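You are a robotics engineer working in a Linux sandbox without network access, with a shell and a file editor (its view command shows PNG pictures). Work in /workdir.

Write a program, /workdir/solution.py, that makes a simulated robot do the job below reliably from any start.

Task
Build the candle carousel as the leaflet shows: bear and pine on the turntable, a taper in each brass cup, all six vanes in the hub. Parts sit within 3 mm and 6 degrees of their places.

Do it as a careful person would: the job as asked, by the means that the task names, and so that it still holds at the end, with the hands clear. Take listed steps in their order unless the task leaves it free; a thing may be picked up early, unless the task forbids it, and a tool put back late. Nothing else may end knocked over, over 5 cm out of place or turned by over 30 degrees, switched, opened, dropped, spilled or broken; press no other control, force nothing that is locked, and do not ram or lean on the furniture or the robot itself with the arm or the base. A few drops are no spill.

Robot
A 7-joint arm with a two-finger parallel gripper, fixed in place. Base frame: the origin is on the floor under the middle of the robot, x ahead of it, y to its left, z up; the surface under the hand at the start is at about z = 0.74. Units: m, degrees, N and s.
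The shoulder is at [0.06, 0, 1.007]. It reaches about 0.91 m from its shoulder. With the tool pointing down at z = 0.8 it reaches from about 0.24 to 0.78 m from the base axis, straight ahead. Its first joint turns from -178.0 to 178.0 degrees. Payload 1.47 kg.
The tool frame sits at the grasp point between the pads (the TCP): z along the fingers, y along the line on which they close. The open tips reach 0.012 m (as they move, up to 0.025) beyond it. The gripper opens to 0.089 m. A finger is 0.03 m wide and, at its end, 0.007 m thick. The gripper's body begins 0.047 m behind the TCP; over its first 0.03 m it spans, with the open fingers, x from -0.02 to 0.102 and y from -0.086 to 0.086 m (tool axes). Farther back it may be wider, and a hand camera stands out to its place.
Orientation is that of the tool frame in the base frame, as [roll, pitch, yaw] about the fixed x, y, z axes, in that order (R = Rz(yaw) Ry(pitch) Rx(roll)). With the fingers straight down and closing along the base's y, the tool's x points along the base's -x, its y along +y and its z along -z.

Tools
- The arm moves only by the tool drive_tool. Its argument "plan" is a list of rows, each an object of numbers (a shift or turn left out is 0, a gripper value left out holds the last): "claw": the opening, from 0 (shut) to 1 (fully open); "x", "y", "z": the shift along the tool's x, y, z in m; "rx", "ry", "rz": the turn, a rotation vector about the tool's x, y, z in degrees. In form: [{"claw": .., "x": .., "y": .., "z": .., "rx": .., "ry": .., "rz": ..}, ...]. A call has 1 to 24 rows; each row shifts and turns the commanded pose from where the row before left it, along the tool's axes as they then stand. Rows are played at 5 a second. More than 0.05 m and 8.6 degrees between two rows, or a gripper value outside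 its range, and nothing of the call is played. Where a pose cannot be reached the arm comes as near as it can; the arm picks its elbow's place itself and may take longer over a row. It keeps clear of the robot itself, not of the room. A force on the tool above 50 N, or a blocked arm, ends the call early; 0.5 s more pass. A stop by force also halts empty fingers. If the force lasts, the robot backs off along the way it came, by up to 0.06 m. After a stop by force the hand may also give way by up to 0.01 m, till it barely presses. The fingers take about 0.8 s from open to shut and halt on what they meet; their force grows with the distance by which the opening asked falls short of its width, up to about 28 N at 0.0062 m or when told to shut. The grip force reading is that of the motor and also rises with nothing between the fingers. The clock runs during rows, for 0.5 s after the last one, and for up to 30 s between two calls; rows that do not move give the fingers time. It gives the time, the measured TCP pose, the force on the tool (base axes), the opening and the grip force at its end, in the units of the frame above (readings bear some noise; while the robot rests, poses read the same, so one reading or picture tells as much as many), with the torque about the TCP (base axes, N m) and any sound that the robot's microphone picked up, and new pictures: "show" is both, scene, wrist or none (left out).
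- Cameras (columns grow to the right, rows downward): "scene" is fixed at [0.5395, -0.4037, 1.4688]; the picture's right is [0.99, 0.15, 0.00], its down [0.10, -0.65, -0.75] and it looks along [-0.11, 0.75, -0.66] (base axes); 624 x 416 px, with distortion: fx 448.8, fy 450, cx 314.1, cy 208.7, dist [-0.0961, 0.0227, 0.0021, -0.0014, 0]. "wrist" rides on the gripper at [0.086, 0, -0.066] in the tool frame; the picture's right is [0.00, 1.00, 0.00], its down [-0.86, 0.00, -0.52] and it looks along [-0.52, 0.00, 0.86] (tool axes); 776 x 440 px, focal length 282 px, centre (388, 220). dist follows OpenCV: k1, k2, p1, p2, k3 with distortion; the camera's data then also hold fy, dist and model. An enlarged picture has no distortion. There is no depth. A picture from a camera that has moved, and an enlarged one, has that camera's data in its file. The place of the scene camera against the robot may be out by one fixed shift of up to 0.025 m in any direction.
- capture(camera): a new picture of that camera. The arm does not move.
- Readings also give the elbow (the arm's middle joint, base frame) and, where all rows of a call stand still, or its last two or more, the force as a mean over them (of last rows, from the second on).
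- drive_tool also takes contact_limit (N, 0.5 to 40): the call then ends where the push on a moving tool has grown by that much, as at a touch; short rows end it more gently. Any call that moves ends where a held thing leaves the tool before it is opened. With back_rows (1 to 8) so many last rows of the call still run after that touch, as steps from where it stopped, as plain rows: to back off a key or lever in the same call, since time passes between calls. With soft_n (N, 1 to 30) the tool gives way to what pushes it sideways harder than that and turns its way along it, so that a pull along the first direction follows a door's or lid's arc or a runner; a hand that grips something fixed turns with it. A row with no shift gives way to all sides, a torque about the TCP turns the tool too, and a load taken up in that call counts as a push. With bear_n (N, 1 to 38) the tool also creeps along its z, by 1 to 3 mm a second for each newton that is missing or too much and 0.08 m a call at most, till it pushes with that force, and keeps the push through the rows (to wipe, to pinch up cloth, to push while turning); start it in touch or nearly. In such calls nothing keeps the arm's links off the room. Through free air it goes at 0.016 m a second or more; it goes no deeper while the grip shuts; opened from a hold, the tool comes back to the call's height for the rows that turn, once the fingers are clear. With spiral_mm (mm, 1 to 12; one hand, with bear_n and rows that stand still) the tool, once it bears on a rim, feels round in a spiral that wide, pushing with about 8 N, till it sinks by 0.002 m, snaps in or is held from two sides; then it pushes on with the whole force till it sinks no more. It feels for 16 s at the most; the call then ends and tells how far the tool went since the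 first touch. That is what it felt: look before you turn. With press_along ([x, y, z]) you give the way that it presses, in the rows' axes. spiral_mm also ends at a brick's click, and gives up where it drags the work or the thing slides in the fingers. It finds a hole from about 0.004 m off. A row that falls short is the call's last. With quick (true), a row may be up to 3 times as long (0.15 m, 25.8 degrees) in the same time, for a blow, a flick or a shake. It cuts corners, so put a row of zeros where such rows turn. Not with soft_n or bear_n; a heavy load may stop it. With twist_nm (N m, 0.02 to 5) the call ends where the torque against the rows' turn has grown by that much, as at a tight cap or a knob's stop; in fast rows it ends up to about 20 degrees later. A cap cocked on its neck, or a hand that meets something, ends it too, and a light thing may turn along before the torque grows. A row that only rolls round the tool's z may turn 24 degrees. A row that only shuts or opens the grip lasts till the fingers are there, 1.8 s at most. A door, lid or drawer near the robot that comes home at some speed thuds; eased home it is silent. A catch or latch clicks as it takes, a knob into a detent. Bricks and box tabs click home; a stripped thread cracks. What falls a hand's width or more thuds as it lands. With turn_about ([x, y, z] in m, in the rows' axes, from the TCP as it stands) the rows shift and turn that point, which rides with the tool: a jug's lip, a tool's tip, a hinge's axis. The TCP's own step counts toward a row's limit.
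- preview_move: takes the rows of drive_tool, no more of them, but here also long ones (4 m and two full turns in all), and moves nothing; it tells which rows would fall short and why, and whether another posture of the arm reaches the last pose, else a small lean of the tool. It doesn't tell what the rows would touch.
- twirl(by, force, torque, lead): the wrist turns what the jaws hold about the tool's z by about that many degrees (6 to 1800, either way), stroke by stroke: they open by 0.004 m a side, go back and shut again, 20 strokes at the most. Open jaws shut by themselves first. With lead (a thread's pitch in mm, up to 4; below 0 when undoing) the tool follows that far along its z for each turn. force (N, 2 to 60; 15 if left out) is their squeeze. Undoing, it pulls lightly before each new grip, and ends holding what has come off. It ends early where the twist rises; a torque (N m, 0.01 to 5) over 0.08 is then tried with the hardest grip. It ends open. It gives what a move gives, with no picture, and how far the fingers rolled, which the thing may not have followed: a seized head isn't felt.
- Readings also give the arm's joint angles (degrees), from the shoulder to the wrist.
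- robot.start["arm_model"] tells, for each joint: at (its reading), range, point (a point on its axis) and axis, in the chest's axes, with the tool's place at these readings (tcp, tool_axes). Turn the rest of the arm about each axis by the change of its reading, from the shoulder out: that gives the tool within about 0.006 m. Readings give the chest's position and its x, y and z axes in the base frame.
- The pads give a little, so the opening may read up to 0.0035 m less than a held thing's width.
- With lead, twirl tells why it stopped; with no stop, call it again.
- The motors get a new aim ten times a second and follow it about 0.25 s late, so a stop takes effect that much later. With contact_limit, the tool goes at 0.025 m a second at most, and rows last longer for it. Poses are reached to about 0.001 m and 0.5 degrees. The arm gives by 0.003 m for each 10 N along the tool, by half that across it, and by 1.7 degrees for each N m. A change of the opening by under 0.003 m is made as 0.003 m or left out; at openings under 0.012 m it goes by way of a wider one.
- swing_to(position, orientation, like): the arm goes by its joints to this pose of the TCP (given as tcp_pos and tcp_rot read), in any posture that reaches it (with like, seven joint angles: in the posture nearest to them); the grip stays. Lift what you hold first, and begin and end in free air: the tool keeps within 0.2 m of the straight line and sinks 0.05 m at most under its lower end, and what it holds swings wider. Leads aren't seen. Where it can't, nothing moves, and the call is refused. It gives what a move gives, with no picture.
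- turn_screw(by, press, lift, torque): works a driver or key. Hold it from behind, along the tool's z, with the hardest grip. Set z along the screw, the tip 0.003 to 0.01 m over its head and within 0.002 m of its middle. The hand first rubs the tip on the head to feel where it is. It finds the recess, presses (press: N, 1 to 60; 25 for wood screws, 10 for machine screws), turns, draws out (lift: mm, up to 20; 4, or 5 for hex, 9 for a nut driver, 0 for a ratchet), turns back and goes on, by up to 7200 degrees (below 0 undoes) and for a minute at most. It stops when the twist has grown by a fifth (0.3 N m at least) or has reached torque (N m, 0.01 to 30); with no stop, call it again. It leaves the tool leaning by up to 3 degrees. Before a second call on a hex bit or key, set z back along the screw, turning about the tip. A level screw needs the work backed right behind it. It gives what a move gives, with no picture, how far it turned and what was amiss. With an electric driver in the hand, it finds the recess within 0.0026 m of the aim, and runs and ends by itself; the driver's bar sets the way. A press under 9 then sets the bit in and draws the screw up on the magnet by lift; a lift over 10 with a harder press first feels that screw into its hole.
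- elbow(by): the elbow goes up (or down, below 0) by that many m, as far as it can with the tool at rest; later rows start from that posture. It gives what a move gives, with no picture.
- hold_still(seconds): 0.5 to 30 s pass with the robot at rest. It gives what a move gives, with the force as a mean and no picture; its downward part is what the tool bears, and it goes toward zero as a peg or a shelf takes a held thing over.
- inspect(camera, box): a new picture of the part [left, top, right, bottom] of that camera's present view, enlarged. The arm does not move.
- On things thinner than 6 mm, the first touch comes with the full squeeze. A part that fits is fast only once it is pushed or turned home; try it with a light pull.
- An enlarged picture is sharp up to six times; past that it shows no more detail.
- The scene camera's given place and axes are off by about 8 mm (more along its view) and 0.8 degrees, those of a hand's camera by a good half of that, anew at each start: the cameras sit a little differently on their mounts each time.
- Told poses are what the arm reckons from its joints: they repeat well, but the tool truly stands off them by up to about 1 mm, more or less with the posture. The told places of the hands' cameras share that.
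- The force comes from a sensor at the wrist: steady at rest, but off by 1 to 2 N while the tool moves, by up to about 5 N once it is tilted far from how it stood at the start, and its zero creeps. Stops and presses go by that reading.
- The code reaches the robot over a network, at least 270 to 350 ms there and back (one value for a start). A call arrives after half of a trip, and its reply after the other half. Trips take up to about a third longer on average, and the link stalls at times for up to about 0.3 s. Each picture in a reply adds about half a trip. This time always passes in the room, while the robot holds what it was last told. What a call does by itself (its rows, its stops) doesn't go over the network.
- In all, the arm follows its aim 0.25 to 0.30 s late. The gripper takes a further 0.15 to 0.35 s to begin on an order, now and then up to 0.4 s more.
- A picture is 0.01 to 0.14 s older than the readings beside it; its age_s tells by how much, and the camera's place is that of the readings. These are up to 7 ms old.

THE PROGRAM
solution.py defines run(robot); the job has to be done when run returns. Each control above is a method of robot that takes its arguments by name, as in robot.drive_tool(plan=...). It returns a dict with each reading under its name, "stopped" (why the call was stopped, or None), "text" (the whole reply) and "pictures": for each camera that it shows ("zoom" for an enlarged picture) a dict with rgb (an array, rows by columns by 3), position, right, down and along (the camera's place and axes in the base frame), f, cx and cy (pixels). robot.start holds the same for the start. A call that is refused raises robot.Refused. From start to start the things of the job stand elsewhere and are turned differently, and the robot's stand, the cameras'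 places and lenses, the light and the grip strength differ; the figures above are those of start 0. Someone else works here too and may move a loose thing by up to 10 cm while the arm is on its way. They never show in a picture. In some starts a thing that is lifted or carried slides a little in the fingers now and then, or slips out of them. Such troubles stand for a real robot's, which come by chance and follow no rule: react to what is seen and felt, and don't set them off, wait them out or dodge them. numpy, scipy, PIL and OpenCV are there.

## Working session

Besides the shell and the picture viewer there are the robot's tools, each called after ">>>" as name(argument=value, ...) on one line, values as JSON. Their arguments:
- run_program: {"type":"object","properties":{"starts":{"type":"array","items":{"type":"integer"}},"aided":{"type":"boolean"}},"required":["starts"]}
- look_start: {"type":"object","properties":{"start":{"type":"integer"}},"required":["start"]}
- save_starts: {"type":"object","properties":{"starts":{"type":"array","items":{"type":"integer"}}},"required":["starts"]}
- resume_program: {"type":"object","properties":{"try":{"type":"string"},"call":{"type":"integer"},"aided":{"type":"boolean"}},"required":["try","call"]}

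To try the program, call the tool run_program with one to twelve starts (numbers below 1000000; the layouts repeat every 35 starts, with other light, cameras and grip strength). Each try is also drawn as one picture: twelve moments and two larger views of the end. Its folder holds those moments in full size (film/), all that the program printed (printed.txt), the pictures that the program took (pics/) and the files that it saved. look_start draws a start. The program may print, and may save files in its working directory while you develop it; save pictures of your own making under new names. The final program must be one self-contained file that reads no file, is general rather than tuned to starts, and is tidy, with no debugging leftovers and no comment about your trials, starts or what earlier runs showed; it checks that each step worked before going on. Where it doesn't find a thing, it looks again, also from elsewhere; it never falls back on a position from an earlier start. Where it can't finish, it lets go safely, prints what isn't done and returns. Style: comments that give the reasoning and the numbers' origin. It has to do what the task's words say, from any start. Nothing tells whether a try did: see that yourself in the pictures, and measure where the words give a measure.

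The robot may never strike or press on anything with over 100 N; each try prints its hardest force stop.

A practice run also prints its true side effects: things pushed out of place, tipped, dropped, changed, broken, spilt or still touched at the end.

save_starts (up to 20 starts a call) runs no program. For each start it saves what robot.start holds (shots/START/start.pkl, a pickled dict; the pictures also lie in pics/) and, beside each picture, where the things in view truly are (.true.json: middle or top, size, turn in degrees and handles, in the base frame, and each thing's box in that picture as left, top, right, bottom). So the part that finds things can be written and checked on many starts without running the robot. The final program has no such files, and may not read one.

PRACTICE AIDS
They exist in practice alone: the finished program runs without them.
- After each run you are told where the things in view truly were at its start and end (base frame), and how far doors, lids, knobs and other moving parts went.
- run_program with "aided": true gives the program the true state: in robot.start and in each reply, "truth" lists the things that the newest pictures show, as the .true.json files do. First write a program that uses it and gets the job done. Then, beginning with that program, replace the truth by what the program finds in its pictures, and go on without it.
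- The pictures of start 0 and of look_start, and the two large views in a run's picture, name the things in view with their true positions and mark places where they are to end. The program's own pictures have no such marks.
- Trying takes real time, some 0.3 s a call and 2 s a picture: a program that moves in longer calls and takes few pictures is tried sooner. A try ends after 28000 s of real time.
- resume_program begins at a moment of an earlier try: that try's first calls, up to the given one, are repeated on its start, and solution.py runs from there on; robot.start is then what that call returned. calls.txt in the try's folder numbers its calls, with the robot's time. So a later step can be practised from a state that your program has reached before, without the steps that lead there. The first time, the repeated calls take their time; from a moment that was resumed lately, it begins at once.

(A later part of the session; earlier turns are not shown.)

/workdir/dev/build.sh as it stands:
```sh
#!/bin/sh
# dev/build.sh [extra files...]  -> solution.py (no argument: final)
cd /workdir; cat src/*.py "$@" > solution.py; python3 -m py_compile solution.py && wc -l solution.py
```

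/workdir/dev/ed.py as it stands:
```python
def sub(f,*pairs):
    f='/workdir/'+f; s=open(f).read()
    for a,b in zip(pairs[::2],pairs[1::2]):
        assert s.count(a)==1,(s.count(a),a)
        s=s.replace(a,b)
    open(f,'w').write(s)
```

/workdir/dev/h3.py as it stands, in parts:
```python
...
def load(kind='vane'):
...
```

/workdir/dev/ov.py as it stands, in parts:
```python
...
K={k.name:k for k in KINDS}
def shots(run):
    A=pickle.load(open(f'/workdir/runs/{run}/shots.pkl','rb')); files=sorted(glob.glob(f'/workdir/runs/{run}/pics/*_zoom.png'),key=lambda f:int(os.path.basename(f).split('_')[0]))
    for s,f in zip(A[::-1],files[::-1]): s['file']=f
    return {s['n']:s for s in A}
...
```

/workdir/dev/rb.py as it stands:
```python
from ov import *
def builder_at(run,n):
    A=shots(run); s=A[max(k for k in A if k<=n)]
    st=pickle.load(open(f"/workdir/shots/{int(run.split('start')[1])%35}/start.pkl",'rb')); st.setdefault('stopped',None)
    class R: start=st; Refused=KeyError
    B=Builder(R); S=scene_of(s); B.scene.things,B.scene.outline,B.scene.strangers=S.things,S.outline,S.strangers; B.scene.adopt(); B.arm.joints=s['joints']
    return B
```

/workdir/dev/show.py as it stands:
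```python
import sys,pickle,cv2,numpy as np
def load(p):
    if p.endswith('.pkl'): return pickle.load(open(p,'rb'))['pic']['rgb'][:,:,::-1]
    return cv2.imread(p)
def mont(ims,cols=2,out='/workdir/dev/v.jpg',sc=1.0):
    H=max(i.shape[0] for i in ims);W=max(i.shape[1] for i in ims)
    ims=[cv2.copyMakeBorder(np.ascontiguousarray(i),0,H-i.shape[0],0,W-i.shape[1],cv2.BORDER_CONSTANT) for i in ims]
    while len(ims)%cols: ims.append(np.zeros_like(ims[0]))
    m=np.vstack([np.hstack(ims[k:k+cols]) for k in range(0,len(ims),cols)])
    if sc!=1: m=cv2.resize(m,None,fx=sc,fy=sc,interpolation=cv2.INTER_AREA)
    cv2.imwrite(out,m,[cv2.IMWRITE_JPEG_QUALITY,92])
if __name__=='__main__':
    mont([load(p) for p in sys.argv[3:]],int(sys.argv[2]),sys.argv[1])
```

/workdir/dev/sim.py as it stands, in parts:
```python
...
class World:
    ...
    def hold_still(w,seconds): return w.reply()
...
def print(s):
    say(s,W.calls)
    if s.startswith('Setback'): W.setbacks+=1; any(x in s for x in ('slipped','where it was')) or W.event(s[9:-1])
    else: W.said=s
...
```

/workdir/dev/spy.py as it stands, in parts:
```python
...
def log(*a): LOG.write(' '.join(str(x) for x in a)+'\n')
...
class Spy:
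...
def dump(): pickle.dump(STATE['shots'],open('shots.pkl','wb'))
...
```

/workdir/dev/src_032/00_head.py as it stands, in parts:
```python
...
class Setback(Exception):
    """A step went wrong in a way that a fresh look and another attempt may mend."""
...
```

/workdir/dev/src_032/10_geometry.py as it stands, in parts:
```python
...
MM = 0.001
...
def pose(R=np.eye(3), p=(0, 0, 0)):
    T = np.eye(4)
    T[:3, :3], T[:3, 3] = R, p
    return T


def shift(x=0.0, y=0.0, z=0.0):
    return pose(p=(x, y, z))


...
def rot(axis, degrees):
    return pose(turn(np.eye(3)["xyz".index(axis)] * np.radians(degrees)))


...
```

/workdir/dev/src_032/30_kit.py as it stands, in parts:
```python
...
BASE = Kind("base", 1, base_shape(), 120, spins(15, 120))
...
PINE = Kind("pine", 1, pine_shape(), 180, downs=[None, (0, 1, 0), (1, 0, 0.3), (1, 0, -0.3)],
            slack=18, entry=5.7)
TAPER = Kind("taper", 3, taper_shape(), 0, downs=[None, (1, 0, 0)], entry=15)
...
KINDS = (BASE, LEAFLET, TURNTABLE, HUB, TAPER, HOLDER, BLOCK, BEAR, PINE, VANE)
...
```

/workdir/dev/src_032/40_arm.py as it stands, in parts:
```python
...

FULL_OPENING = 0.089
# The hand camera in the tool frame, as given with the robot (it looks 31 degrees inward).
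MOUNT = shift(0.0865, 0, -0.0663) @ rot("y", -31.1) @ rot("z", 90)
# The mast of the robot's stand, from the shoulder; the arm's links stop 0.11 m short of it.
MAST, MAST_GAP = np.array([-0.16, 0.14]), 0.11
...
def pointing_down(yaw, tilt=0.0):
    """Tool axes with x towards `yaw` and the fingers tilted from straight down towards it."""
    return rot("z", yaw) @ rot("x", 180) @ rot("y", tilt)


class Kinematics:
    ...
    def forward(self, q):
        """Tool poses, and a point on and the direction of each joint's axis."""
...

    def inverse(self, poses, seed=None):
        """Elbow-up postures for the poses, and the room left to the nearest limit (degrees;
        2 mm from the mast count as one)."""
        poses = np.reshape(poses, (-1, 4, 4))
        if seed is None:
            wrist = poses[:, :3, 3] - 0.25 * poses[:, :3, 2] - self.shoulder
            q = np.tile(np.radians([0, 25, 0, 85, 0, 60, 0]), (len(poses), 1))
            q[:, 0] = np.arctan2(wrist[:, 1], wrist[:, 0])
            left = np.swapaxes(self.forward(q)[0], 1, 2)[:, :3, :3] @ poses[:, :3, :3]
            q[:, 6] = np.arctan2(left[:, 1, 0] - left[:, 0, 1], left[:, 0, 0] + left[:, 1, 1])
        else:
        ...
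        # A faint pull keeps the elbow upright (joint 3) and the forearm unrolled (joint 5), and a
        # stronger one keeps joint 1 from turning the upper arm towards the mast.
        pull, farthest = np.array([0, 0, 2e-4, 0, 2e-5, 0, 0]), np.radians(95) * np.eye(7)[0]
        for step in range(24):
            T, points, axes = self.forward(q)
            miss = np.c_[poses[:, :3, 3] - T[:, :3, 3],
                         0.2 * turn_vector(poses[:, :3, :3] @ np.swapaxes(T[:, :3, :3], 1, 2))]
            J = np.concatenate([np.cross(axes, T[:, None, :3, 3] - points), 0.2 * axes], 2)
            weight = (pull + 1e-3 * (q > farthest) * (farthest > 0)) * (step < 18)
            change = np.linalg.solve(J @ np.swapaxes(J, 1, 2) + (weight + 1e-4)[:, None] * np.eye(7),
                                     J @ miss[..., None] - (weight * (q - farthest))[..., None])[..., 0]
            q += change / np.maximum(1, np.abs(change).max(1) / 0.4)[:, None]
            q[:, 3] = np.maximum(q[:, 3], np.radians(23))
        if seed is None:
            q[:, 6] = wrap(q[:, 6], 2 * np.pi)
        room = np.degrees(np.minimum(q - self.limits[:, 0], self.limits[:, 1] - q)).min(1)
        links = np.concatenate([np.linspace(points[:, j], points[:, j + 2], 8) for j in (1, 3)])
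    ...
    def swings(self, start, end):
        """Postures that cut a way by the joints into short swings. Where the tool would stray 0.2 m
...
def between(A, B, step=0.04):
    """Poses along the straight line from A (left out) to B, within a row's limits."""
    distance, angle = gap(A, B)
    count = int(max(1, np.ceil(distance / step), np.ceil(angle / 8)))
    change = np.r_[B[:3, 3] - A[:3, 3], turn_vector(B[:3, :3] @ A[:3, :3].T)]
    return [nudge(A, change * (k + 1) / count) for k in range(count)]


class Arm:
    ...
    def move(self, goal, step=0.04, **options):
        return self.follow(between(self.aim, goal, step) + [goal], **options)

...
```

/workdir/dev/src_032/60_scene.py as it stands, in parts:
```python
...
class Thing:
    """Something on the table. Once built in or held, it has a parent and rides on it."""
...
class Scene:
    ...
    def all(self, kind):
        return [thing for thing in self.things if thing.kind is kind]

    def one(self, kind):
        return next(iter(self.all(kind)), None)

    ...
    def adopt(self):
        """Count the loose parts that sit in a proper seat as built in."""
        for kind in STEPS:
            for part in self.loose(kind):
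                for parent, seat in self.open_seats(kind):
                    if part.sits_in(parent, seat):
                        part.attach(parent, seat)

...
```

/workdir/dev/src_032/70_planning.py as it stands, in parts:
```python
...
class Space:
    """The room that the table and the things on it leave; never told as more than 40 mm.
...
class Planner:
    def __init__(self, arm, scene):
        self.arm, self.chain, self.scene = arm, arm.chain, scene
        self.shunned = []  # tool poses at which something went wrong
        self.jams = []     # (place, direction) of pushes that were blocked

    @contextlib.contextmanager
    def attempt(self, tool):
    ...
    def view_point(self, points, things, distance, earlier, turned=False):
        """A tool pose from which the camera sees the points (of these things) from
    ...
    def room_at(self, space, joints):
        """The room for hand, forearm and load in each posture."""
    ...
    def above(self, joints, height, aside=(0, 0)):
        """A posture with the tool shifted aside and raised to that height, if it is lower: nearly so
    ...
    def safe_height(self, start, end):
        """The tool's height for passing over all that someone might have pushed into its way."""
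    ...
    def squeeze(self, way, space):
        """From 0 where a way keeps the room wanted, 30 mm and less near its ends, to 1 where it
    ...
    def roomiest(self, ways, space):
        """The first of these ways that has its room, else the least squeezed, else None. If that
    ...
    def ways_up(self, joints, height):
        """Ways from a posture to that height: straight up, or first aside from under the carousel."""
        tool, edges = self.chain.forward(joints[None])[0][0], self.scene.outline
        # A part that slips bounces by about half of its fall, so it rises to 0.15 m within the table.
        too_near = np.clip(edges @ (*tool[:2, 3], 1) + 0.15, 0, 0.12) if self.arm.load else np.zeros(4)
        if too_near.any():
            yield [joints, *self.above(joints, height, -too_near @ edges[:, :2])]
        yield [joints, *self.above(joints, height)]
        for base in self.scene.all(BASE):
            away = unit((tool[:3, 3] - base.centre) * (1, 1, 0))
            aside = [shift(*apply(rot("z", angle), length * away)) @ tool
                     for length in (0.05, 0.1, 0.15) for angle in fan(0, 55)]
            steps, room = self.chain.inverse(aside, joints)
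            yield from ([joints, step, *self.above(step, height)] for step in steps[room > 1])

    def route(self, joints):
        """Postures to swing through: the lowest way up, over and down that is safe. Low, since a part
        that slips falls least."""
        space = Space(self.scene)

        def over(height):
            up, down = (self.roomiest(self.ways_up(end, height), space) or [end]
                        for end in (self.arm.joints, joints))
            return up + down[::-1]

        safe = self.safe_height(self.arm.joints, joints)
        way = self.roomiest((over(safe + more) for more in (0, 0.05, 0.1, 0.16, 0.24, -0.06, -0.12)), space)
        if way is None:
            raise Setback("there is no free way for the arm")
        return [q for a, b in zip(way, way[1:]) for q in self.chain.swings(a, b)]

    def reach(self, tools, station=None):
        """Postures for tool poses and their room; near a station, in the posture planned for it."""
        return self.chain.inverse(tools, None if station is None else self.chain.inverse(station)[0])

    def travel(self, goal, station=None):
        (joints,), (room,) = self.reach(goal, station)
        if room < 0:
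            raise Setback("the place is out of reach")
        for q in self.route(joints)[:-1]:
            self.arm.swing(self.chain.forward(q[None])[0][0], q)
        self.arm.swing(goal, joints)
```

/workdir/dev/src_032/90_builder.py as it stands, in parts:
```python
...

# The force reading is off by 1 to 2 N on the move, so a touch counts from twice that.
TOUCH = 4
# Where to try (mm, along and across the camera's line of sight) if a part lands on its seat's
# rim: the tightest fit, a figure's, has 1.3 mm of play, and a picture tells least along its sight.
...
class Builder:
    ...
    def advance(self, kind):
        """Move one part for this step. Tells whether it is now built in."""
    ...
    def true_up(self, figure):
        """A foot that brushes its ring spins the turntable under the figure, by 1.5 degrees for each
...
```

```bash
cd /workdir && dev/py - <<'EOF'
from rb import *
np.set_printoptions(precision=1,suppress=True,linewidth=200)
B=builder_at('032_start439',152); P=B.planner; C=P.chain
def T(p,r): return pose(Rotation.from_euler('xyz',r,degrees=True).as_matrix(),p)
st=T([0.4184, 0.2984, 0.8198],[-179.9, -40.0, 46.3]); a=T([0.4384, 0.2799, 0.9883],[180.0, -39.9, 47.0]); b=T([0.4328, 0.2848, 0.8863],[180.0, -39.9, 46.9])
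line=[a]+between(a,b,0.01)+between(b,st,0.01)
q,r=P.reach(line,st)
for t,x,y in zip(line,q,r): print(t[:3,3]*1e3,np.degrees(x),round(y,1))
tr=C.forward(np.linspace(q[0],q[11],9))[0]
for t in tr: print(t[:3,3]*1e3, Rotation.from_matrix(t[:3,:3]).as_euler('xyz',degrees=True))
print(np.degrees(np.radians(B.arm.robot.start['arm_model']['range'])))
EOF
```

```text
[438.4 279.9 988.3] [ 40.7 -20.1  -3.  150.5  26.7  11.3 -34. ] 8.0
[437.9 280.3 979. ] [ 41.6 -19.   -3.3 151.1  29.1   9.5 -35.9] 6.2
[437.4 280.8 969.8] [ 42.7 -17.8  -3.6 151.6  31.9   7.8 -38.3] 4.4
[436.9 281.2 960.5] [ 44.  -16.5  -4.1 151.9  35.5   6.  -41.4] 2.6
[436.4 281.7 951.2] [ 45.5 -15.1  -4.5 152.   40.2   4.4 -45.3] 0.7
[435.9 282.1 941.9] [ 47.2 -13.6  -5.  151.8  46.2   2.8 -50.5] -1.1
[435.3 282.6 932.7] [ 48.9 -11.9  -5.4 151.1  54.1   1.6 -57.3] -3.0
[434.8 283.  923.4] [ 50.4 -10.   -5.6 149.9  63.7   0.6 -65.9] -4.9
[434.3 283.5 914.1] [  19.    -0.3    0.8  137.2 -110.1  -18.2   89.6] -22.1
[433.8 283.9 904.8] [ 19.    0.    0.1 141.  -97.9 -17.6  76.3] -9.9
[433.3 284.4 895.6] [ 19.4   0.4  -0.2 145.1 -83.8 -17.5  61.5] 2.5
[432.8 284.8 886.3] [ 20.1   0.9   0.  148.7 -69.8 -17.9  47.7] 3.0
[430.7 286.7 876.8] [ 21.7   1.6   0.4 152.  -56.  -18.9  35.1] 3.9
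[428.7 288.7 867.3] [ 23.7   2.8   0.7 154.1 -44.9 -20.2  25.6] 5.4
[426.6 290.6 857.8] [ 25.6   4.3   0.9 155.4 -36.4 -21.9  18.6] 7.3
[424.6 292.6 848.3] [ 27.4   6.1   0.9 156.2 -30.  -23.7  13.6] 9.5
[422.5 294.5 838.8] [ 29.    8.1   0.9 156.7 -25.  -25.6   9.9] 11.3
[420.5 296.5 829.3] [ 30.5  10.1   0.9 156.9 -21.1 -27.6   7.1] 11.1
[418.4 298.4 819.8] [ 31.8  12.3   0.8 156.9 -17.9 -29.6   5. ] 11.1
[438.4 279.9 988.3] [180.  -39.9  47. ]
[457.  271.6 983.3] [175.3 -39.7  47. ]
[471.1 268.  978. ] [171.6 -40.1  47.3]
[480.  268.5 970.8] [169.1 -40.9  47.8]
[483.3 272.  960.7] [168.1 -41.7  48.5]
[480.4 277.1 946.9] [168.7 -42.4  48.9]
[471.  282.1 929.5] [171.  -42.4  48.8]
[455.1 285.2 909. ] [174.9 -41.7  48.1]
[432.8 284.8 886.3] [180.  -39.9  46.9]
[[-175.  175.]
 [-116.  118.]
 [-175.  175.]
 [  -3.  181.]
 [-175.  175.]
 [ -95.  178.]
 [-175.  175.]]
```

```bash
cd /workdir && dev/py - <<'EOF'
from ed import sub
sub('src/40_arm.py','''    def inverse(self, poses, seed=None):
        """Elbow-up postures for the poses, and the room left to the nearest limit (degrees;
        2 mm from the mast count as one)."""''','''    def inverse(self, poses, seed=None, upright=True):
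        """Elbow-up postures for the poses (unless upright: those nearest to the seed), and the room
        left to the nearest limit (degrees; 2 mm from the mast count as one)."""''',
'''(farthest > 0)) * (step < 18)''','''(farthest > 0)) * (upright and step < 18)''')
sub('src/70_planning.py','''        yield [joints, *self.above(joints, height)]
        for base in self.scene.all(BASE):''','''        yield [joints, *self.above(joints, height)]
        # Rows that pass a wrist flip swing the elbow far aside; the arm then rises as it stands.
        line = [shift(z=up) @ tool for up in np.linspace(0, max(0, height - tool[2, 3]), 4)]
        steps, room = self.chain.inverse(line, joints, upright=False)
        if room[0] < 0 and room.min() > -90:
            yield list(steps)
        for base in self.scene.all(BASE):''')
EOF
dev/build.sh dev/spy.py; dev/py - <<'EOF'
from rb import *
np.set_printoptions(precision=1,suppress=True,linewidth=200)
B=builder_at('032_start439',152); P=B.planner; C=P.chain; B.arm.opening=0.016
print(np.degrees(B.arm.joints))
tool=(shift(*C.shoulder[:2], 1.1) @ rot("z", 39) @ shift(0.45) @ pointing_down(60))
pine=B.scene.one(PINE)
for goal in (tool,P.view_point(pine.cloud,[pine],0.15,[]),P.view_point(B.scene.all(TAPER)[0].cloud,[],0.15,[])):
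    (j,),(r,)=P.reach(goal)
    way=P.route(j)
    for q in way: print(np.degrees(q), C.forward(q[None])[0][0][:3,3]*1e3, C.inverse(C.forward(q[None])[0],q,upright=False)[1])
    print()
EOF
```

```text
3011 solution.py
[124.1 -23.2 -72.1 157.2  60.1 -24.5 -67.1]Traceback (most recent call last):
  File "<stdin>", line 9, in <module>
  File "/workdir/dev/_all.py", line 2305, in route
    raise Setback("there is no free way for the arm")
lib.Setback: there is no free way for the arm
```

```bash
cd /workdir && cat dev/lib.py dev/py; dev/py - <<'EOF'
from rb import *
np.set_printoptions(precision=1,suppress=True,linewidth=200)
B=builder_at('032_start439',152); P=B.planner; C=P.chain; B.arm.opening=0.016
tool=(shift(*C.shoulder[:2], 1.1) @ rot("z", 39) @ shift(0.45) @ pointing_down(60))
(j,),(r,)=P.reach(tool); sp=Space(B.scene)
h=P.safe_height(B.arm.joints,j); print(h)
for w in P.ways_up(B.arm.joints,h):
    print(P.squeeze(w,sp) if len(w)>1 else None,[np.degrees(q) for q in w], P.room_at(sp,np.array(w))*1e3)
EOF
```

```text
import glob,os
_src=''.join(open(f).read() for f in sorted(glob.glob('/workdir/src/*.py')))
open('/workdir/dev/_all.py','w').write(_src)
exec(compile(_src,'/workdir/dev/_all.py','exec'))
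import pickle,time,sys,json
sys.path.insert(0,'/workdir/dev')
from show import mont
np.set_printoptions(precision=1,suppress=True,linewidth=170)
def overlay(v,bodies,im=None,others=()):
    im=v.rgb[:,:,::-1].copy() if im is None else im
    for sh,T in bodies:
        e=Edges(sh,T,v,0.001,others)
        if e.count:
            for p,s in zip(e.pixels,e.outline): cv2.circle(im,(int(p[0]*16),int(p[1]*16)),12,(255,0,255) if s else (255,255,0),-1,cv2.LINE_AA,4)
    return im
def eul(T): return Rotation.from_matrix(T[:3,:3]).as_euler('xyz',degrees=True)
NAMES={'base':'base','turntable':'turntable','bear':'bear','pine':'pine','taper':'taper','hub':'hub','vane':'carousel vane','candle block':'block','vane holder':'holder','leaflet':'leaflet'}
def versus(kind,T,tr):
    P=apply(T,kind.shape.corners); c=apply(T,kind.shape.centre if kind is not LEAFLET else (0,0,.133))
    t=[t for t in tr if NAMES[kind.name] in t['name']]
    if not t: return 'no truth'
    t=min(t,key=lambda t:np.linalg.norm(c[:2]-t['centre'][:2]))
    return f"d{(c-t['centre'])*1e3} yaw {wrap(heading(T)-t['yaw'],kind.period or 1):.0f} tilt {lean(T):.0f}/{t['tilt']}"
#!/bin/sh
cd /workdir/dev; PYTHONPATH=/workdir/dev:$PYTHONPATH exec python3 "$@"
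0.9747980063995223
None [array([124.1, -23.2, -72.1, 157.2,  60.1, -24.5, -67.1])] [20.9]
0.18188249413358007 [array([124.1, -23.2, -72.1, 157.2,  60.1, -24.5, -67.1]), array([102. , -16.4, -48.3, 148. ,  97.7, -14.8, -99.4]), array([ 114. ,  -25.9,  -57.1,  140.9,  111.4,  -26.7, -118. ]), array([ 118.2,  -32.3,  -57.2,  136.1,  115. ,  -35.9, -124.2])] [20.9 17.  28.9 40. ]
```

```bash
cd /workdir && dev/py - <<'EOF'
from ed import sub
sub('src/70_planning.py','''        # Rows that pass a wrist flip swing the elbow far aside; the arm then rises as it stands.
        line = [shift(z=up) @ tool for up in np.linspace(0, max(0, height - tool[2, 3]), 4)]
        steps, room = self.chain.inverse(line, joints, upright=False)
        if room[0] < 0 and room.min() > -90:
            yield list(steps)
''','',
'''        # A part that slips bounces by about half''','''        # Rows that pass a wrist flip swing the elbow far aside; the arm then rises as it stands.
        if abs(joints[2]) > np.radians(40) and height > tool[2, 3]:
            steps = [joints]
            for T in between(tool, shift(z=height - tool[2, 3]) @ tool):
                steps.append(self.chain.inverse(T, steps[-1], upright=False)[0][0])
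            yield steps
        # A part that slips bounces by about half''')
EOF
dev/build.sh dev/spy.py; dev/py - <<'EOF'
from rb import *
np.set_printoptions(precision=1,suppress=True,linewidth=200)
B=builder_at('032_start439',152); P=B.planner; C=P.chain; B.arm.opening=0.016
print(np.degrees(B.arm.joints))
tool=(shift(*C.shoulder[:2], 1.1) @ rot("z", 39) @ shift(0.45) @ pointing_down(60))
pine=B.scene.one(PINE)
for goal in (tool,P.view_point(pine.cloud,[pine],0.15,[]),P.view_point(B.scene.all(TAPER)[0].cloud,[],0.15,[])):
    (j,),(r,)=P.reach(goal)
    way=P.route(j)
    for q in way: print(np.degrees(q), C.forward(q[None])[0][0][:3,3]*1e3, C.inverse(C.forward(q[None])[0],q,upright=False)[1])
    print()
EOF
```

```text
3012 solution.py
[124.1 -23.2 -72.1 157.2  60.1 -24.5 -67.1]Traceback (most recent call last):
  File "<stdin>", line 9, in <module>
  File "/workdir/dev/_all.py", line 2306, in route
    raise Setback("there is no free way for the arm")
lib.Setback: there is no free way for the arm
```

```bash
cd /workdir && dev/py - <<'EOF'
from rb import *
np.set_printoptions(precision=1,suppress=True,linewidth=200)
B=builder_at('032_start439',152); P=B.planner; C=P.chain; B.arm.opening=0.016
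tool=(shift(*C.shoulder[:2], 1.1) @ rot("z", 39) @ shift(0.45) @ pointing_down(60))
(j,),(r,)=P.reach(tool); sp=Space(B.scene); print(np.degrees(j))
h=P.safe_height(B.arm.joints,j); print(h)
for more in (0,.1,.24):
  w=next(P.ways_up(B.arm.joints,h+more))
  print(P.squeeze(w,sp), P.room_at(sp,np.array(w))*1e3); print(np.degrees(w)); print(C.forward(np.array(w))[0][:,:3,3]*1e3)
  s=np.linspace(w[-1],j,10); print(C.forward(s)[0][:,:3,3].T*1e3,P.room_at(sp,s)*1e3, P.squeeze(w+[j],sp))
EOF
```

```text
[ 39.   -5.2  -0.  100.9   0.   84.3 -60. ]
0.9747980063995223
0.17519256899296248 [20.9 17.  28.9 40. ]
[[ 124.1  -23.2  -72.1  157.2   60.1  -24.5  -67.1]
 [ 102.   -16.4  -48.3  148.    97.7  -14.8  -99.4]
 [ 113.5  -25.5  -56.7  140.8  112.1  -26.3 -118.7]
 [ 117.2  -31.4  -56.8  135.9  116.3  -35.  -125.2]]
[[398.6 277.7 874.6]
 [398.6 277.7 908. ]
 [398.6 277.7 941.4]
 [398.6 277.7 974.8]]
[[ 398.6  450.5  469.   459.6  434.8  408.5  391.2  387.3  395.3  409.6]
 [ 277.7  323.6  363.2  398.   426.2  441.7  437.6  409.2  356.   283.2]
 [ 974.8 1059.8 1143.  1205.2 1235.1 1231.2 1201.7 1160.4 1122.3 1100. ]] [40. 40. 40. 40. 40. 40. 40. 40. 40. 40.] 0.17519256899296248
0.17489387499268133 [20.9 17.  28.8 40.  40.  40.  40. ]
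[[ 124.1  -23.2  -72.1  157.2   60.1  -24.5  -67.1]
 [ 101.9  -16.4  -48.3  148.    97.6  -14.8  -99.3]
 [ 113.5  -25.5  -56.7  140.8  112.2  -26.3 -118.7]
 [ 117.2  -31.4  -56.8  135.9  116.3  -35.  -125.2]
 [ 119.6  -34.9  -55.6  130.8  119.6  -42.  -130.1]
 [ 121.7  -36.9  -54.4  125.4  122.3  -48.1 -134. ]
 [ 124.   -37.7  -53.4  119.6  124.7  -53.6 -137.4]]
[[ 398.6  277.7  874.6]
 [ 398.6  277.7  908. ]
 [ 398.6  277.7  941.3]
 [ 398.6  277.7  974.7]
 [ 398.6  277.7 1008.1]
 [ 398.6  277.7 1041.4]
 [ 398.6  277.7 1074.8]]
[[ 398.6  462.   485.6  472.9  440.2  407.   387.3  385.3  395.9  409.6]
 [ 277.7  307.4  335.   368.1  406.3  439.1  451.3  430.   371.7  283.2]
 [1074.8 1166.4 1263.2 1337.3 1369.1 1352.6 1296.9 1221.4 1149.3 1100. ]] [40. 40. 40. 40. 40. 40. 40. 40. 40. 40.] 0.17489387499268133
0.14131409066633263 [20.9 17.  34.  40.  40.  40.  40.  40.  40.  40. ]
[[ 124.1  -23.2  -72.1  157.2   60.1  -24.5  -67.1]
 [ 104.6  -17.5  -50.8  146.1  103.3  -16.3 -105.9]
 [ 115.3  -27.8  -57.3  139.6  112.7  -29.2 -120.1]
 [ 118.6  -33.4  -56.5  134.   117.1  -38.3 -126.8]
 [ 121.1  -36.5  -55.1  128.1  120.6  -45.7 -131.8]
 [ 123.6  -37.9  -53.8  121.7  123.5  -52.1 -135.9]
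 [ 126.3  -38.1  -53.   114.6  125.9  -58.  -139.5]
 [ 129.6  -37.4  -52.9  106.8  127.9  -63.7 -143. ]
 [ 133.6  -35.8  -53.8   98.   129.7  -69.1 -146.5]
 [ 138.8  -33.6  -56.2   87.9  131.1  -74.7 -150.3]]
[[ 398.6  277.7  874.6]
 [ 398.6  277.7  912.4]
 [ 398.6  277.7  950.2]
 [ 398.6  277.7  988. ]
 [ 398.6  277.7 1025.8]
 [ 398.6  277.7 1063.6]
 [ 398.6  277.7 1101.4]
 [ 398.6  277.7 1139.2]
 [ 398.6  277.7 1177. ]
 [ 398.6  277.7 1214.8]]
[[ 398.6  468.7  497.1  481.7  441.1  401.6  382.2  385.6  400.2  409.6]
 [ 277.7  288.   297.3  323.1  370.6  426.3  463.3  455.6  392.3  283.2]
 [1214.8 1300.1 1401.8 1486.2 1523.  1496.8 1413.5 1297.4 1182.5 1100. ]] [40. 40. 40. 40. 40. 40. 40. 40. 40. 40.] 0.14131409066633263
```

```bash
cd /workdir && cat dev/resume2.py; cat dev/resume.py; cat src/80_lookout.py; sed -n 1,30p dev/ov.py
```

```text
# ---- development only: begin in the middle of an earlier try, end once the turntable is on ----
class Done(BaseException): pass
trace(Scene,'base_is_aslant',after=lambda s,r,x,dt,v:log('  aslant',r,ps(s.one(BASE).pose),f'{dt:.1f}s',versus(BASE,s.one(BASE).pose)))
def _adv(s,r,x,dt,k):
    if r: raise Done()
trace(Builder,'advance',after=_adv)
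_init=Lookout.__init__
def _i(s,*a): _init(s,*a); s.flat_base=shift(.392,.321,.74)@rot('z',-41-90)
Lookout.__init__=_i
_run2=run
def run(robot):
    old={'arm_model':{'at': [92.24, 2.82, 0.71, 105.92, -0.06, 71.29, -87.04], 'range': [[-175.0, 175.0], [-116.0, 118.0], [-175.0, 175.0], [-3.0, 181.0], [-175.0, 175.0], [-95.0, 178.0], [-175.0, 175.0]], 'point': [[0.06, 0.0, 0.0], [0.06, 0.0, 0.0], [0.0594, 0.0144, 0.2926], [0.0567, 0.0668, 0.2901], [0.0387, 0.4155, 0.2534], [0.0387, 0.4155, 0.2534], [0.0348, 0.4914, 0.1564]], 'axis': [[0.0, 0.0, 1.0], [-0.9992, -0.0391, 0.0], [-0.0019, 0.0491, 0.9988], [-0.9987, -0.0515, 0.0006], [-0.049, 0.9457, -0.3212], [-0.9987, -0.0519, -0.0004], [0.0004, -0.0005, -1.0]], 'slides': [False, False, False, False, False, False, False], 'tcp': [0.0349, 0.4913, 0.0066], 'tool_axes': [[-1.0, -0.0002, -0.0004], [-0.0002, 1.0, -0.0005], [0.0004, -0.0005, -1.0]]}}
    class R:
        Refused=robot.Refused
        start={'arm_model':old['arm_model'],**robot.hold_still(seconds=0.5),'pictures':robot.capture(camera='wrist')['pictures']}
        def __getattr__(s,n): return getattr(robot,n)
    try: _run2(R())
    except Done: dump()


# ---- development only: begin in the middle of an earlier try, end once a pushed part is built in ----
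class Done(Exception): pass
RS=dict(pushed=0)
trace(Planner,'push_start',after=lambda s,T,x,dt,part,st:log(f"  push_start {part.kind.name} {ps(part.pose)} stroke {st*1e3} tool {T is not None and ps(T)} {dt:.0f}s"))
trace(Builder,'push',lambda s,p,v:(RS.update(pushed=RS['pushed']+1),log('  PUSH',versus(p.kind,p.pose))),lambda s,r,x,dt,p,v:(s.lookout.picture(p.corners),log('  PUSHED',versus(p.kind,p.pose))))
def _adv(s,r,x,dt,k):
    if RS['pushed'] and r and k not in s.scene.undone() or RS['pushed']>4: raise Done()
trace(Builder,'advance',after=_adv)
_run2=run
def run(robot):
    old={'arm_model':{'at': [92.24, 2.82, 0.71, 105.92, -0.06, 71.29, -87.04], 'range': [[-175.0, 175.0], [-116.0, 118.0], [-175.0, 175.0], [-3.0, 181.0], [-175.0, 175.0], [-95.0, 178.0], [-175.0, 175.0]], 'point': [[0.06, 0.0, 0.0], [0.06, 0.0, 0.0], [0.0594, 0.0144, 0.2926], [0.0567, 0.0668, 0.2901], [0.0387, 0.4155, 0.2534], [0.0387, 0.4155, 0.2534], [0.0348, 0.4914, 0.1564]], 'axis': [[0.0, 0.0, 1.0], [-0.9992, -0.0391, 0.0], [-0.0019, 0.0491, 0.9988], [-0.9987, -0.0515, 0.0006], [-0.049, 0.9457, -0.3212], [-0.9987, -0.0519, -0.0004], [0.0004, -0.0005, -1.0]], 'slides': [False, False, False, False, False, False, False], 'tcp': [0.0349, 0.4913, 0.0066], 'tool_axes': [[-1.0, -0.0002, -0.0004], [-0.0002, 1.0, -0.0005], [0.0004, -0.0005, -1.0]]}}
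    class R:
        Refused=robot.Refused
        start={'arm_model':old['arm_model'],**robot.hold_still(seconds=0.5),'pictures':robot.capture(camera='wrist')['pictures']}
        def __getattr__(s,n): return getattr(robot,n)
    _run2(R())


# ---------------------------------------------------------------------------
# Looking about with the hand camera
# ---------------------------------------------------------------------------

# The survey goes out and back, high enough to pass over the leaflet. For each sweep: the
# camera's distance from the shoulder, the tilt of the fingers, and the azimuths.
SURVEY_HEIGHT = 1.19
SWEEPS = ((0.57, 15, (100, 60, 25, -10, -50)), (0.72, 35, (-35, 0, 30, 60, 95)))
# Spreads of a held part's pose about the fingertips: level, across the pads and down. The pads centre
# it, its weight may draw it down or turn it a little, and only a knock shifts it far.
IN_HAND, KNOCKED = (1, 0.3, 2, 3, 4, 1), (6, 1, 6, 5, 15, 5)


class Lookout:
    def __init__(self, robot, planner):
        self.robot, self.planner, self.arm, self.scene = robot, planner, planner.arm, planner.scene
        self.lens, self.surveys, self.gauge_views = Lens(), 0, []
        self.first = View(robot.start["pictures"]["wrist"], self.arm.opening, self.lens)
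        self.expected_hold = None
        self.flat_base = None  # the base's pose when the camera was measured against it

    def picture(self, points=None):
        """A picture of the whole view, or enlarged about the points (sharp up to six times)."""
        size = self.first.size
        low, high = 0 * size, size
        if points is not None:
            pixels = self.first.project(apply(self.first.tool @ inv(self.arm.pose), points))[0]
            low, high = np.clip([pixels.min(0), pixels.max(0)], 0, size)
        half = size / 2 * np.clip(1.2 * ((high - low) / size).max(), 1 / 6, 1)
        middle = np.clip((low + high) / 2, half, size - half)
        box = np.r_[middle - half, middle + half].round().astype(int).tolist()
        reply = self.robot.inspect(camera="wrist", box=box)
        view = View(reply["pictures"]["zoom"], self.arm.opening, self.lens)
        self.arm.correct(view.tool)
        if self.arm.load:
            view.own.append(self.arm.load.body)
        return view

    def close_ups(self, things, count, distance, earlier=(), watch=False, turned=False):
        """Add pictures of the things from new sides; with watch, a whole view goes with each."""
        views, points = list(earlier), np.vstack([thing.cloud for thing in things])
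        for _ in range(count):
            self.planner.travel(self.planner.view_point(points, things, distance, views, turned))
            if watch:
                views.append(self.picture())
                self.watch(views[-1])
            views.append(self.picture(points))
        return views

    def watch(self, view):
        """Make sure that nothing in a whole view has been moved. An alarm that a survey has since
        shown to be false is not raised again."""
        for thing in self.scene.things:
            if (thing.parent is None and not self.scene.in_doubt(thing.kind, thing.pose)
                    and self.scene.left_its_place(thing, view)
                    and (thing.kind is LEAFLET or self.scene.refit(thing, [view]).support < FOUND)):
                self.scene.doubted.append((thing.kind, thing.pose))
                raise Setback(f"a {thing.kind.name} is no longer where it was")

    def overview(self):
        """Pictures of the whole table, each time from other places, and the carousel in them."""
        views, space = [], Space(self.scene).swept
        for reach, tilt, azimuths in SWEEPS:
            for azimuth in np.add(azimuths, (0, -12, 8)[self.surveys % 3]):
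                tool = pointing_down(0, tilt)
                tool = (shift(*self.planner.chain.shoulder[:2], SURVEY_HEIGHT) @ rot("z", azimuth)
                        @ shift(*((reach, 0, 0) - (tool @ MOUNT)[:3, 3])) @ tool)
                joints, room = self.planner.chain.inverse(tool)
                if room[0] > 1 and self.planner.room_at(space, joints)[0] > 0.035:
                    self.planner.travel(tool)
                    views.append(self.picture())
        self.surveys += 1
        if not views:
            raise OutOfSight("there is no place to look from")
        if not self.gauge_views:
            self.lens.learn_hue(views)
            self.scene.outline = whole_table(views).table_outline()
            # Till the camera has been measured against it, what was taken for the base is in doubt.
            self.scene.things = [thing for thing in self.scene.things if thing.kind is not BASE]
        if not self.scene.find_base(views):
            raise Setback("the base is not to be seen")
        if self.gauge_views:
            self.audit()
        else:
            self.calibrate(views)
        return views

    def calibrate(self, distant):
        """Find the camera's true seat from the base, which is large and of known size."""
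        base = self.scene.one(BASE)
        if not self.scene.all(LEAFLET):
            self.scene.search(LEAFLET, whole_table(distant), USUAL)
        # What else stands on the table is not known yet, so the hand keeps above the turntable's top.
        self.scene.strangers = sheet(base.centre, 0.3, TABLE + 0.13)
        near = self.close_ups([base], 4, 0.28, turned=True)
        for _ in range(2):
            base.put(calibrate(self.lens, BASE.shape, base.pose, near + distant))
            found = self.scene.best_fit(BASE, base.pose, near, [])
            base.put(found.pose)
        if found.support < 0.5:
            self.lens.correction = np.eye(4)
            raise Setback("the pictures of the base do not agree")
        self.gauge_views, self.flat_base = near, base.pose

    def calibrate_near(self):
        """From afar, a shift of the camera looks like a turn; close looks tell them apart."""
        base, rough = self.scene.one(BASE), self.lens.correction
        # The fingertips keep above the pin's top, wherever the base may be pushed meanwhile.
        self.scene.strangers = np.r_[self.scene.strangers, sheet(base.centre, 0.11, TABLE + 0.045)]
        near, others = self.close_ups([base], 3, 0.13, turned=True), self.scene.bodies(base)
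        T = fit(BASE.shape, base.pose, near, others=others).pose
        # The earlier pictures only count if the base has not been moved since.
        views = near + self.gauge_views * bool(gap(base.pose, T)[0] < 1.5 * MM)
        T = calibrate(self.lens, BASE.shape, T, views, others, NEARBY)
        if min(fit(BASE.shape, T, [view], reaches=(), others=others).support for view in near) < FOUND - 0.1:
            self.lens.correction, self.gauge_views = rough, []
            raise Setback("the base did not stand still while the camera was measured against it")
        base.put(T)

    def survey(self):
        """Find everything anew; what does not show from above is searched for from close by."""
        scene, first, top = self.scene, not self.gauge_views, whole_table(self.overview())
        scene.take_stock(top)
        scene.find_strangers(top)
        if first:
            self.calibrate_near()
            scene.find_strangers(top)
        efforts = (USUAL, ON_WOOD, FALLEN) + (() if first else (ASKEW,))
        for points, things in scene.hiding_places(self.arm.slips):
            if not scene.missing():
                break
            views, around = [], np.vstack([points + step for step in level(circle(0.05, 4), 0)])
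            with contextlib.suppress(OutOfSight):
                for _ in range(3):
                    self.planner.travel(self.planner.view_point(points, things, 0.28, views))
                    views.append(self.picture(around))
                scene.search_all(TopView(views, points.mean(0), 0.2), efforts)
                scene.find_strangers(top)

    def study(self, thing):
        """Measure a thing and its neighbours from close by; gives the pictures."""
        scene, views = self.scene, self.close_ups([thing], 2, 0.19, watch=not thing.parent)
        if thing.parent:
            scene.refit(thing.parent, views)
        found = scene.refit(thing, views)
        if found.support < SURE:
            views = self.close_ups([thing], 1, 0.19, views)
            found = scene.refit(thing, views)
        if thing.parent:
            if scene.in_its_seat(thing, found, views, 0.45):
                return views
            scene.loosen(thing)
        if found.support < SURE:
            found = scene.reconsider(thing, found, TopView(views, thing.centre, 0.13))
        if thing not in scene.things:
            scene.doubted.append((thing.kind, thing.pose))
            raise Setback(f"the {thing.kind.name} is not where it was")
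        thing.turn_least(scene.right_way_round(thing.kind, found, views, scene.bodies(thing)).pose)
        for other in scene.things:
            if (other is not thing and not other.parent and other.kind is not LEAFLET
                    and np.linalg.norm(other.centre - thing.centre) < other.kind.shape.radius + 0.08):
                scene.refit(other, views)
        scene.adopt()
        return views

    def confirm(self, thing, views):
        """Refit the thing. The newest picture must bear it out; earlier ones only add depth."""
        self.scene.refit(thing, views)
        newest = fit(thing.kind.shape, thing.pose, views[-1:], UNMOVED, NEARBY[2:], self.scene.bodies(thing))
        if thing.kind in PLAY and thing.parent and newest.seen < GLIMPSE:
            # The hand hides it; it stands as it did if the base and all that rides on it do.
            riders = self.scene.children(thing)
            return (self.confirm(self.scene.one(BASE), views)
                    and all(self.scene.looks_right(rider, views) > 0.4 for rider in riders))
        if newest.support < FOUND and len(views) > 1:
            del views[:-1]
            newest = self.scene.refit(thing, views)
        return newest.support > FOUND

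    def check_hold(self, view):
        """Measure how the part sits in the fingers."""
        part, tool, others = self.arm.load, self.arm.pose, self.scene.bodies()
        shape, expected = part.kind.shape, tool @ self.expected_hold
        tips = tool @ shift(z=fingertip(self.arm.opening) - 5 * MM)
        plumb = tips @ rot("y", np.degrees(np.arctan2(-tool[2, 0], -tool[2, 2])))
        del view.own[1:]
        # A vane's shank may have stayed on its corners, or have come flat since.
        fits = [fit(shape, expected @ rolled(roll), [view], IN_HAND, FROM_AFAR[1:], others, plumb)
                for roll in (fan(0, 8) if part.kind is VANE else [0])]
        found = max(fits, key=lambda other: merit(other) + 0.04 * (other is fits[0]))
        if found.seen < 0.08:
            found = Fit(expected, 1.0, 0.0)  # too little shows to know better
        # A slide down is mostly along the line of sight, where a fit needs a start near the truth.
        # It has to fit clearly better, and not by hiding edges behind the fingers.
        slid = fit(shape, shift(z=-4 * MM) @ expected, [view], IN_HAND, FROM_AFAR[1:], others, plumb)
        if slid.support * min(slid.seen, found.seen) > (max(found.support, FOUND) + 0.1) * found.seen:
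            found, self.expected_hold = slid, inv(tool) @ slid.pose
        if found.support < FOUND:
            knocked = max((fit(shape, tips @ rot("y", pivoted) @ inv(tips) @ expected, [view], KNOCKED,
                               FROM_AFAR, others, plumb) for pivoted in fan(0, 12, 24)), key=merit)
            # With more freedom a fit always gains a little, so it has to gain clearly.
            if knocked.support > found.support + 0.2:
                found, self.expected_hold = knocked, inv(tool) @ knocked.pose
        if found.support < FOUND / 2:
            self.arm.wait()
            raise Setback(f"the {part.kind.name} does not sit in the fingers as it should")
        part.put(found.pose)
        view.own.append(part.body)

    def came_along(self, thing, view, motion):
        """Whether the picture shows the thing moved by the hand's motion rather than left behind."""
        left, moved = (merit(fit(thing.kind.shape, T, [view], IN_SEAT, FROM_AFAR[1:]))
                       for T in (thing.pose, motion @ thing.pose))
        return moved > max(left + 0.15, FOUND)

    def find_carousel(self, carrier):
        """Find the carousel again from above it, with a part in the hand. If the hand hides the carrier
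        of that part's seat, it is measured from the side."""
        base, view = self.scene.one(BASE), self.picture()
        self.check_hold(view)
        if self.scene.refit(base, [view]).support < 0.5:
            self.scene.find_base([view])
            if self.scene.refit(base, [view]).support < 0.5:
                self.overview()
                return
        seen = {thing: self.scene.refit(thing, [view]).seen
                for thing in self.scene.family(base) if thing.kind in PLAY}
        if seen.get(carrier, 1) < GLIMPSE:
            views = self.close_ups([carrier], 2, 0.2)
            for thing in (base, *seen):
                self.scene.refit(thing, views)

    def audit(self):
        """Look at the carousel from three sides; a part that is not in its seat is loose again."""
        base, *parts = self.scene.family(self.scene.one(BASE))
        views = self.close_ups([base, *parts], 3, 0.33)
        if self.scene.refit(base, views).support < FOUND:
            raise Setback("the base is not where it was")
        for part in parts:
            if part.parent and not self.scene.in_its_seat(part, self.scene.refit(part, views), views, 0.7):
                self.study(part)


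def sheet(centre, half, height):
    """Points all over a level square, for the hand to keep above."""
    return level(centre[:2] + np.mgrid[-half:half:0.02, -half:half:0.02].reshape(2, -1).T, height)
# ov.py run cols n1 n2 ... -> v.jpg overlay of the program's model on its pictures
from lib import *
K={k.name:k for k in KINDS}
def shots(run):
    A=pickle.load(open(f'/workdir/runs/{run}/shots.pkl','rb')); files=sorted(glob.glob(f'/workdir/runs/{run}/pics/*_zoom.png'),key=lambda f:int(os.path.basename(f).split('_')[0]))
    for s,f in zip(A[::-1],files[::-1]): s['file']=f
    return {s['n']:s for s in A}
def view_of(run,s):
    lens=Lens(); lens.correction=s['lens']; lens.table_hue=s['hue']; T=s['told']
    rgb=cv2.imread(s['file'])[:,:,::-1].copy()
    return View(dict(rgb=rgb,f=s['f'],cx=s['centre'][0]+.5,cy=s['centre'][1]+.5,right=T[:3,0],down=T[:3,1],along=T[:3,2],position=T[:3,3]),s['opening'],lens)
def scene_of(s):
    S=Scene(); S.things=[Thing(K[n],T) for n,T,_ in s['things']]; S.outline=s['outline']; S.strangers=s['strangers']; return S
if __name__=='__main__':
    run=sys.argv[1]; A=shots(run); ims=[]; cols=int(sys.argv[2])
    for n in sys.argv[3:]:
        raw=n.endswith('r'); s=A[int(n.strip('r'))]; v=view_of(run,s); B=scene_of(s).bodies()
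        if s['load']: B.append((K[s['load'][0]].shape,v.tool@s['load'][2]))
        im=v.rgb[:,:,::-1].copy()
        if not raw:
            for b in B: overlay(v,[b],im,[x for x in B if x is not b])
        ims.append(im if cols<=2 else cv2.resize(im,None,fx=2/cols,fy=2/cols,interpolation=cv2.INTER_AREA))
    mont(ims,cols,'v.jpg')
```

```bash
cd /workdir && dev/py - <<'EOF'
from ed import sub
sub('src/90_builder.py','''# The force reading is off by 1 to 2 N on the move, so a touch counts from twice that.
TOUCH = 4
''','')
sub('src/40_arm.py','''FULL_OPENING = 0.089
''','''FULL_OPENING = 0.089
# The force reading is off by 1 to 2 N on the move, so a touch counts from twice that.
TOUCH = 4
''')
sub('src/70_planning.py','''        """Postures to swing through: the lowest way up, over and down that is safe. Low, since a part
        that slips falls least."""
        space = Space(self.scene)

        def over(height):
            up, down = (self.roomiest(self.ways_up(end, height), space) or [end]
                        for end in (self.arm.joints, joints))
            return up + down[::-1]

        safe = self.safe_height(self.arm.joints, joints)
        way = self.roomiest((over(safe + more) for more in (0, 0.05, 0.1, 0.16, 0.24, -0.06, -0.12)), space)
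        if way is None:
            raise Setback("there is no free way for the arm")
        return [q for a, b in zip(way, way[1:]) for q in self.chain.swings(a, b)]
''','''        """Postures to swing through, if any: the lowest way up, over and down that is safe. Low, since
        a part that slips falls least."""
        space, safe = Space(self.scene), self.safe_height(self.arm.joints, joints)

        def up(end, height):
            return self.roomiest((way for way in self.ways_up(end, height)
                                  if self.chain.forward(way[-1][None])[0][0, 2, 3] > height - 0.02),
                                 space) or [end]

        way = self.roomiest((up(self.arm.joints, safe + more) + up(joints, safe + more)[::-1]
                             for more in (0, 0.05, 0.1, 0.16, 0.24, -0.06, -0.12)), space) or []
        return [q for a, b in zip(way, way[1:]) for q in self.chain.swings(a, b)]
''','''        for q in self.route(joints)[:-1]:
''','''        route = self.route(joints)
        self.dead_ends = 0 if route else self.dead_ends + 1
        if not route:
            # If no place at all can be got to, the hand feels its way up to plan from there.
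            if self.dead_ends > 2 and self.arm.aim[2, 3] < 1.05:
                self.arm.move(shift(z=0.04) @ self.arm.aim, 5 * MM, contact_limit=TOUCH)
            raise Setback("there is no free way for the arm")
        for q in route[:-1]:
''','''        self.jams = []     # (place, direction) of pushes that were blocked
''','''        self.jams = []     # (place, direction) of pushes that were blocked
        self.dead_ends = 0  # how many times in a row no way was found
''','''        self.shunned = []  # tool poses''','''        self.shunned = []   # tool poses''','''        self.jams = []     # (place''','''        self.jams = []      # (place''')
EOF
dev/build.sh dev/spy.py; dev/py - <<'EOF'
from rb import *
np.set_printoptions(precision=1,suppress=True,linewidth=200)
B=builder_at('032_start439',152); P=B.planner; C=P.chain; B.arm.opening=0.016
print(np.degrees(B.arm.joints))
tool=(shift(*C.shoulder[:2], 1.1) @ rot("z", 39) @ shift(0.45) @ pointing_down(60))
pine=B.scene.one(PINE)
for goal in (tool,P.view_point(pine.cloud,[pine],0.19,[]),P.view_point(B.scene.all(TAPER)[0].cloud,[],0.19,[])):
    (j,),(r,)=P.reach(goal)
    way=P.route(j)
    for q in way: print(np.degrees(q), C.forward(q[None])[0][0][:3,3]*1e3, C.inverse(C.forward(q[None])[0],q,upright=False)[1])
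    print()
s=shots('032_start439')[152]
pickle.dump(s,open('s439.pkl','wb'))
print(s.keys(), len(s['strangers']))
EOF
```

```text
3018 solution.py
[124.1 -23.2 -72.1 157.2  60.1 -24.5 -67.1]
[ 104.5  -17.5  -50.7  146.2  103.   -16.2 -105.6] [398.6 277.7 912.2] [-15.]
[ 115.2  -27.7  -57.3  139.7  112.6  -29.1 -120. ] [398.6 277.7 949.7] [-24.6]
[ 118.6  -33.3  -56.6  134.1  117.   -38.1 -126.7] [398.6 277.7 987.3] [-29.]
[ 121.   -36.4  -55.1  128.3  120.5  -45.5 -131.7] [ 398.6  277.7 1024.8] [-32.5]
[ 100.5  -28.6  -41.3  121.4   90.4  -13.  -113.8] [ 479.1  356.3 1228.6] [-2.4]
[ 80.  -20.8 -27.6 114.6  60.3  19.4 -95.8] [ 422.6  429.7 1308.5] [13.5]
[ 39.   -5.2  -0.  100.9   0.   84.3 -60. ] [ 409.6  283.2 1100. ] [42.8]

[ 104.6  -17.5  -50.8  146.1  103.3  -16.3 -105.9] [398.6 277.7 912.4] [-15.3]
[ 115.3  -27.8  -57.3  139.6  112.7  -29.2 -120.1] [398.6 277.7 950.2] [-24.7]
[ 118.6  -33.4  -56.5  134.   117.1  -38.3 -126.8] [398.6 277.7 988. ] [-29.1]
[ 121.1  -36.5  -55.1  128.1  120.6  -45.7 -131.8] [ 398.6  277.7 1025.8] [-32.6]
[ 80.5 -29.  -27.5 129.7  60.3   7.3 -65.9] [ 427.7  381.1 1235.2] [14.9]
[ 39.9 -21.5  -0.  131.3   0.   60.2  -0. ] [ 372.6  261.8 1025.8] [26.5]
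[ 39.9 -14.9  -0.  144.    0.   40.9  -0. ] [372.6 261.8 917.8] [24.]

[ 104.6  -17.5  -50.7  146.2  103.1  -16.3 -105.7] [398.6 277.7 912.3] [-15.1]
[ 115.2  -27.7  -57.3  139.6  112.6  -29.2 -120. ] [398.6 277.7 949.9] [-24.6]
[ 118.6  -33.4  -56.6  134.1  117.   -38.2 -126.8] [398.6 277.7 987.6] [-29.]
[ 121.1  -36.4  -55.1  128.2  120.5  -45.6 -131.7] [ 398.6  277.7 1025.2] [-32.5]
[  91.7  -15.7  -41.4  105.6   89.2   -8.1 -106.4] [ 548.4  340.4 1320.7] [-1.2]
[ 62.3   5.1 -27.7  83.1  57.9  29.3 -81.1] [ 574.4  429.9 1366.4] [14.7]
[ 32.9  25.9 -14.   60.5  26.5  66.7 -55.7] [ 668.7  337.9 1179.8] [33.5]
[  3.5  46.6  -0.3  38.   -4.8 104.1 -30.4] [ 680.6   13.8 1025.2] [11.]
[  3.3  41.   -0.3  64.7  -4.8  83.  -28.8] [680.6  13.8 920.7] [37.7]

dict_keys(['n', 'tool', 'opening', 'lens', 'hue', 'told', 'f', 'centre', 'outline', 'strangers', 'things', 'load', 'truth', 'joints', 'file']) 0
```

```bash
cd /workdir && cat > dev/mkresume.py <<'EOF'
# mkresume.py run call : writes dev/resume3.py, a wrapper that starts from that run's model of the scene
from ov import *
run,n=sys.argv[1],int(sys.argv[2]); A=shots(run); s=A[max(k for k in A if k<=n)]
st=pickle.load(open(f"/workdir/shots/{int(run.split('start')[1])%35}/start.pkl",'rb'))
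D=dict(arm_model=st['arm_model'],things=[(a,T.tolist()) for a,T,_ in s['things']],outline=s['outline'].tolist(),lens=s['lens'].tolist(),hue=np.asarray(s['hue']).tolist())
open('resume3.py','w').write(f'''

# ---- development only ----
class Done(BaseException): pass
D={D!r}
def run(robot):
    class R:
        Refused=robot.Refused
        start={{'arm_model':D['arm_model'],**robot.hold_still(seconds=0.5),'pictures':robot.capture(camera='wrist')['pictures']}}
        def __getattr__(s,n): return getattr(robot,n)
    B=Builder(Spy(R())); K={{k.name:k for k in KINDS}}; S=B.scene
    S.things=[Thing(K[a],np.array(T)) for a,T in D['things']]; S.outline=np.array(D['outline']); S.adopt()
    B.lookout.lens.correction=np.array(D['lens']); B.lookout.lens.table_hue=np.array(D['hue']); B.lookout.gauge_views=[1]
    try:
'''+open(sys.argv[3]).read()+'''
    except Exception: log(traceback.format_exc())
    dump()
''')
EOF
cat > dev/body.txt <<'EOF'
        B.true_up(S.one(PINE)); B.advance(TAPER)
EOF
dev/py mkresume.py 032_start439 152 body.txt && dev/build.sh dev/spy.py dev/resume3.py; grep -n "table_hue" src/*.py
```

```text
3036 solution.py
src/50_vision.py:31:        self.correction, self.table_hue = np.eye(4), np.zeros(3, np.float32)
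src/50_vision.py:35:        self.table_hue = np.median(samples[(samples[:, :2] < -0.05).all(1)], axis=0)
src/50_vision.py:39:        hue, ranges = hues(rgb) - self.table_hue, HUE_RANGES[colour]
src/60_scene.py:110:        dark = (hues(rgb) - view.lens.table_hue) @ (1, 0, 1) < 0
```

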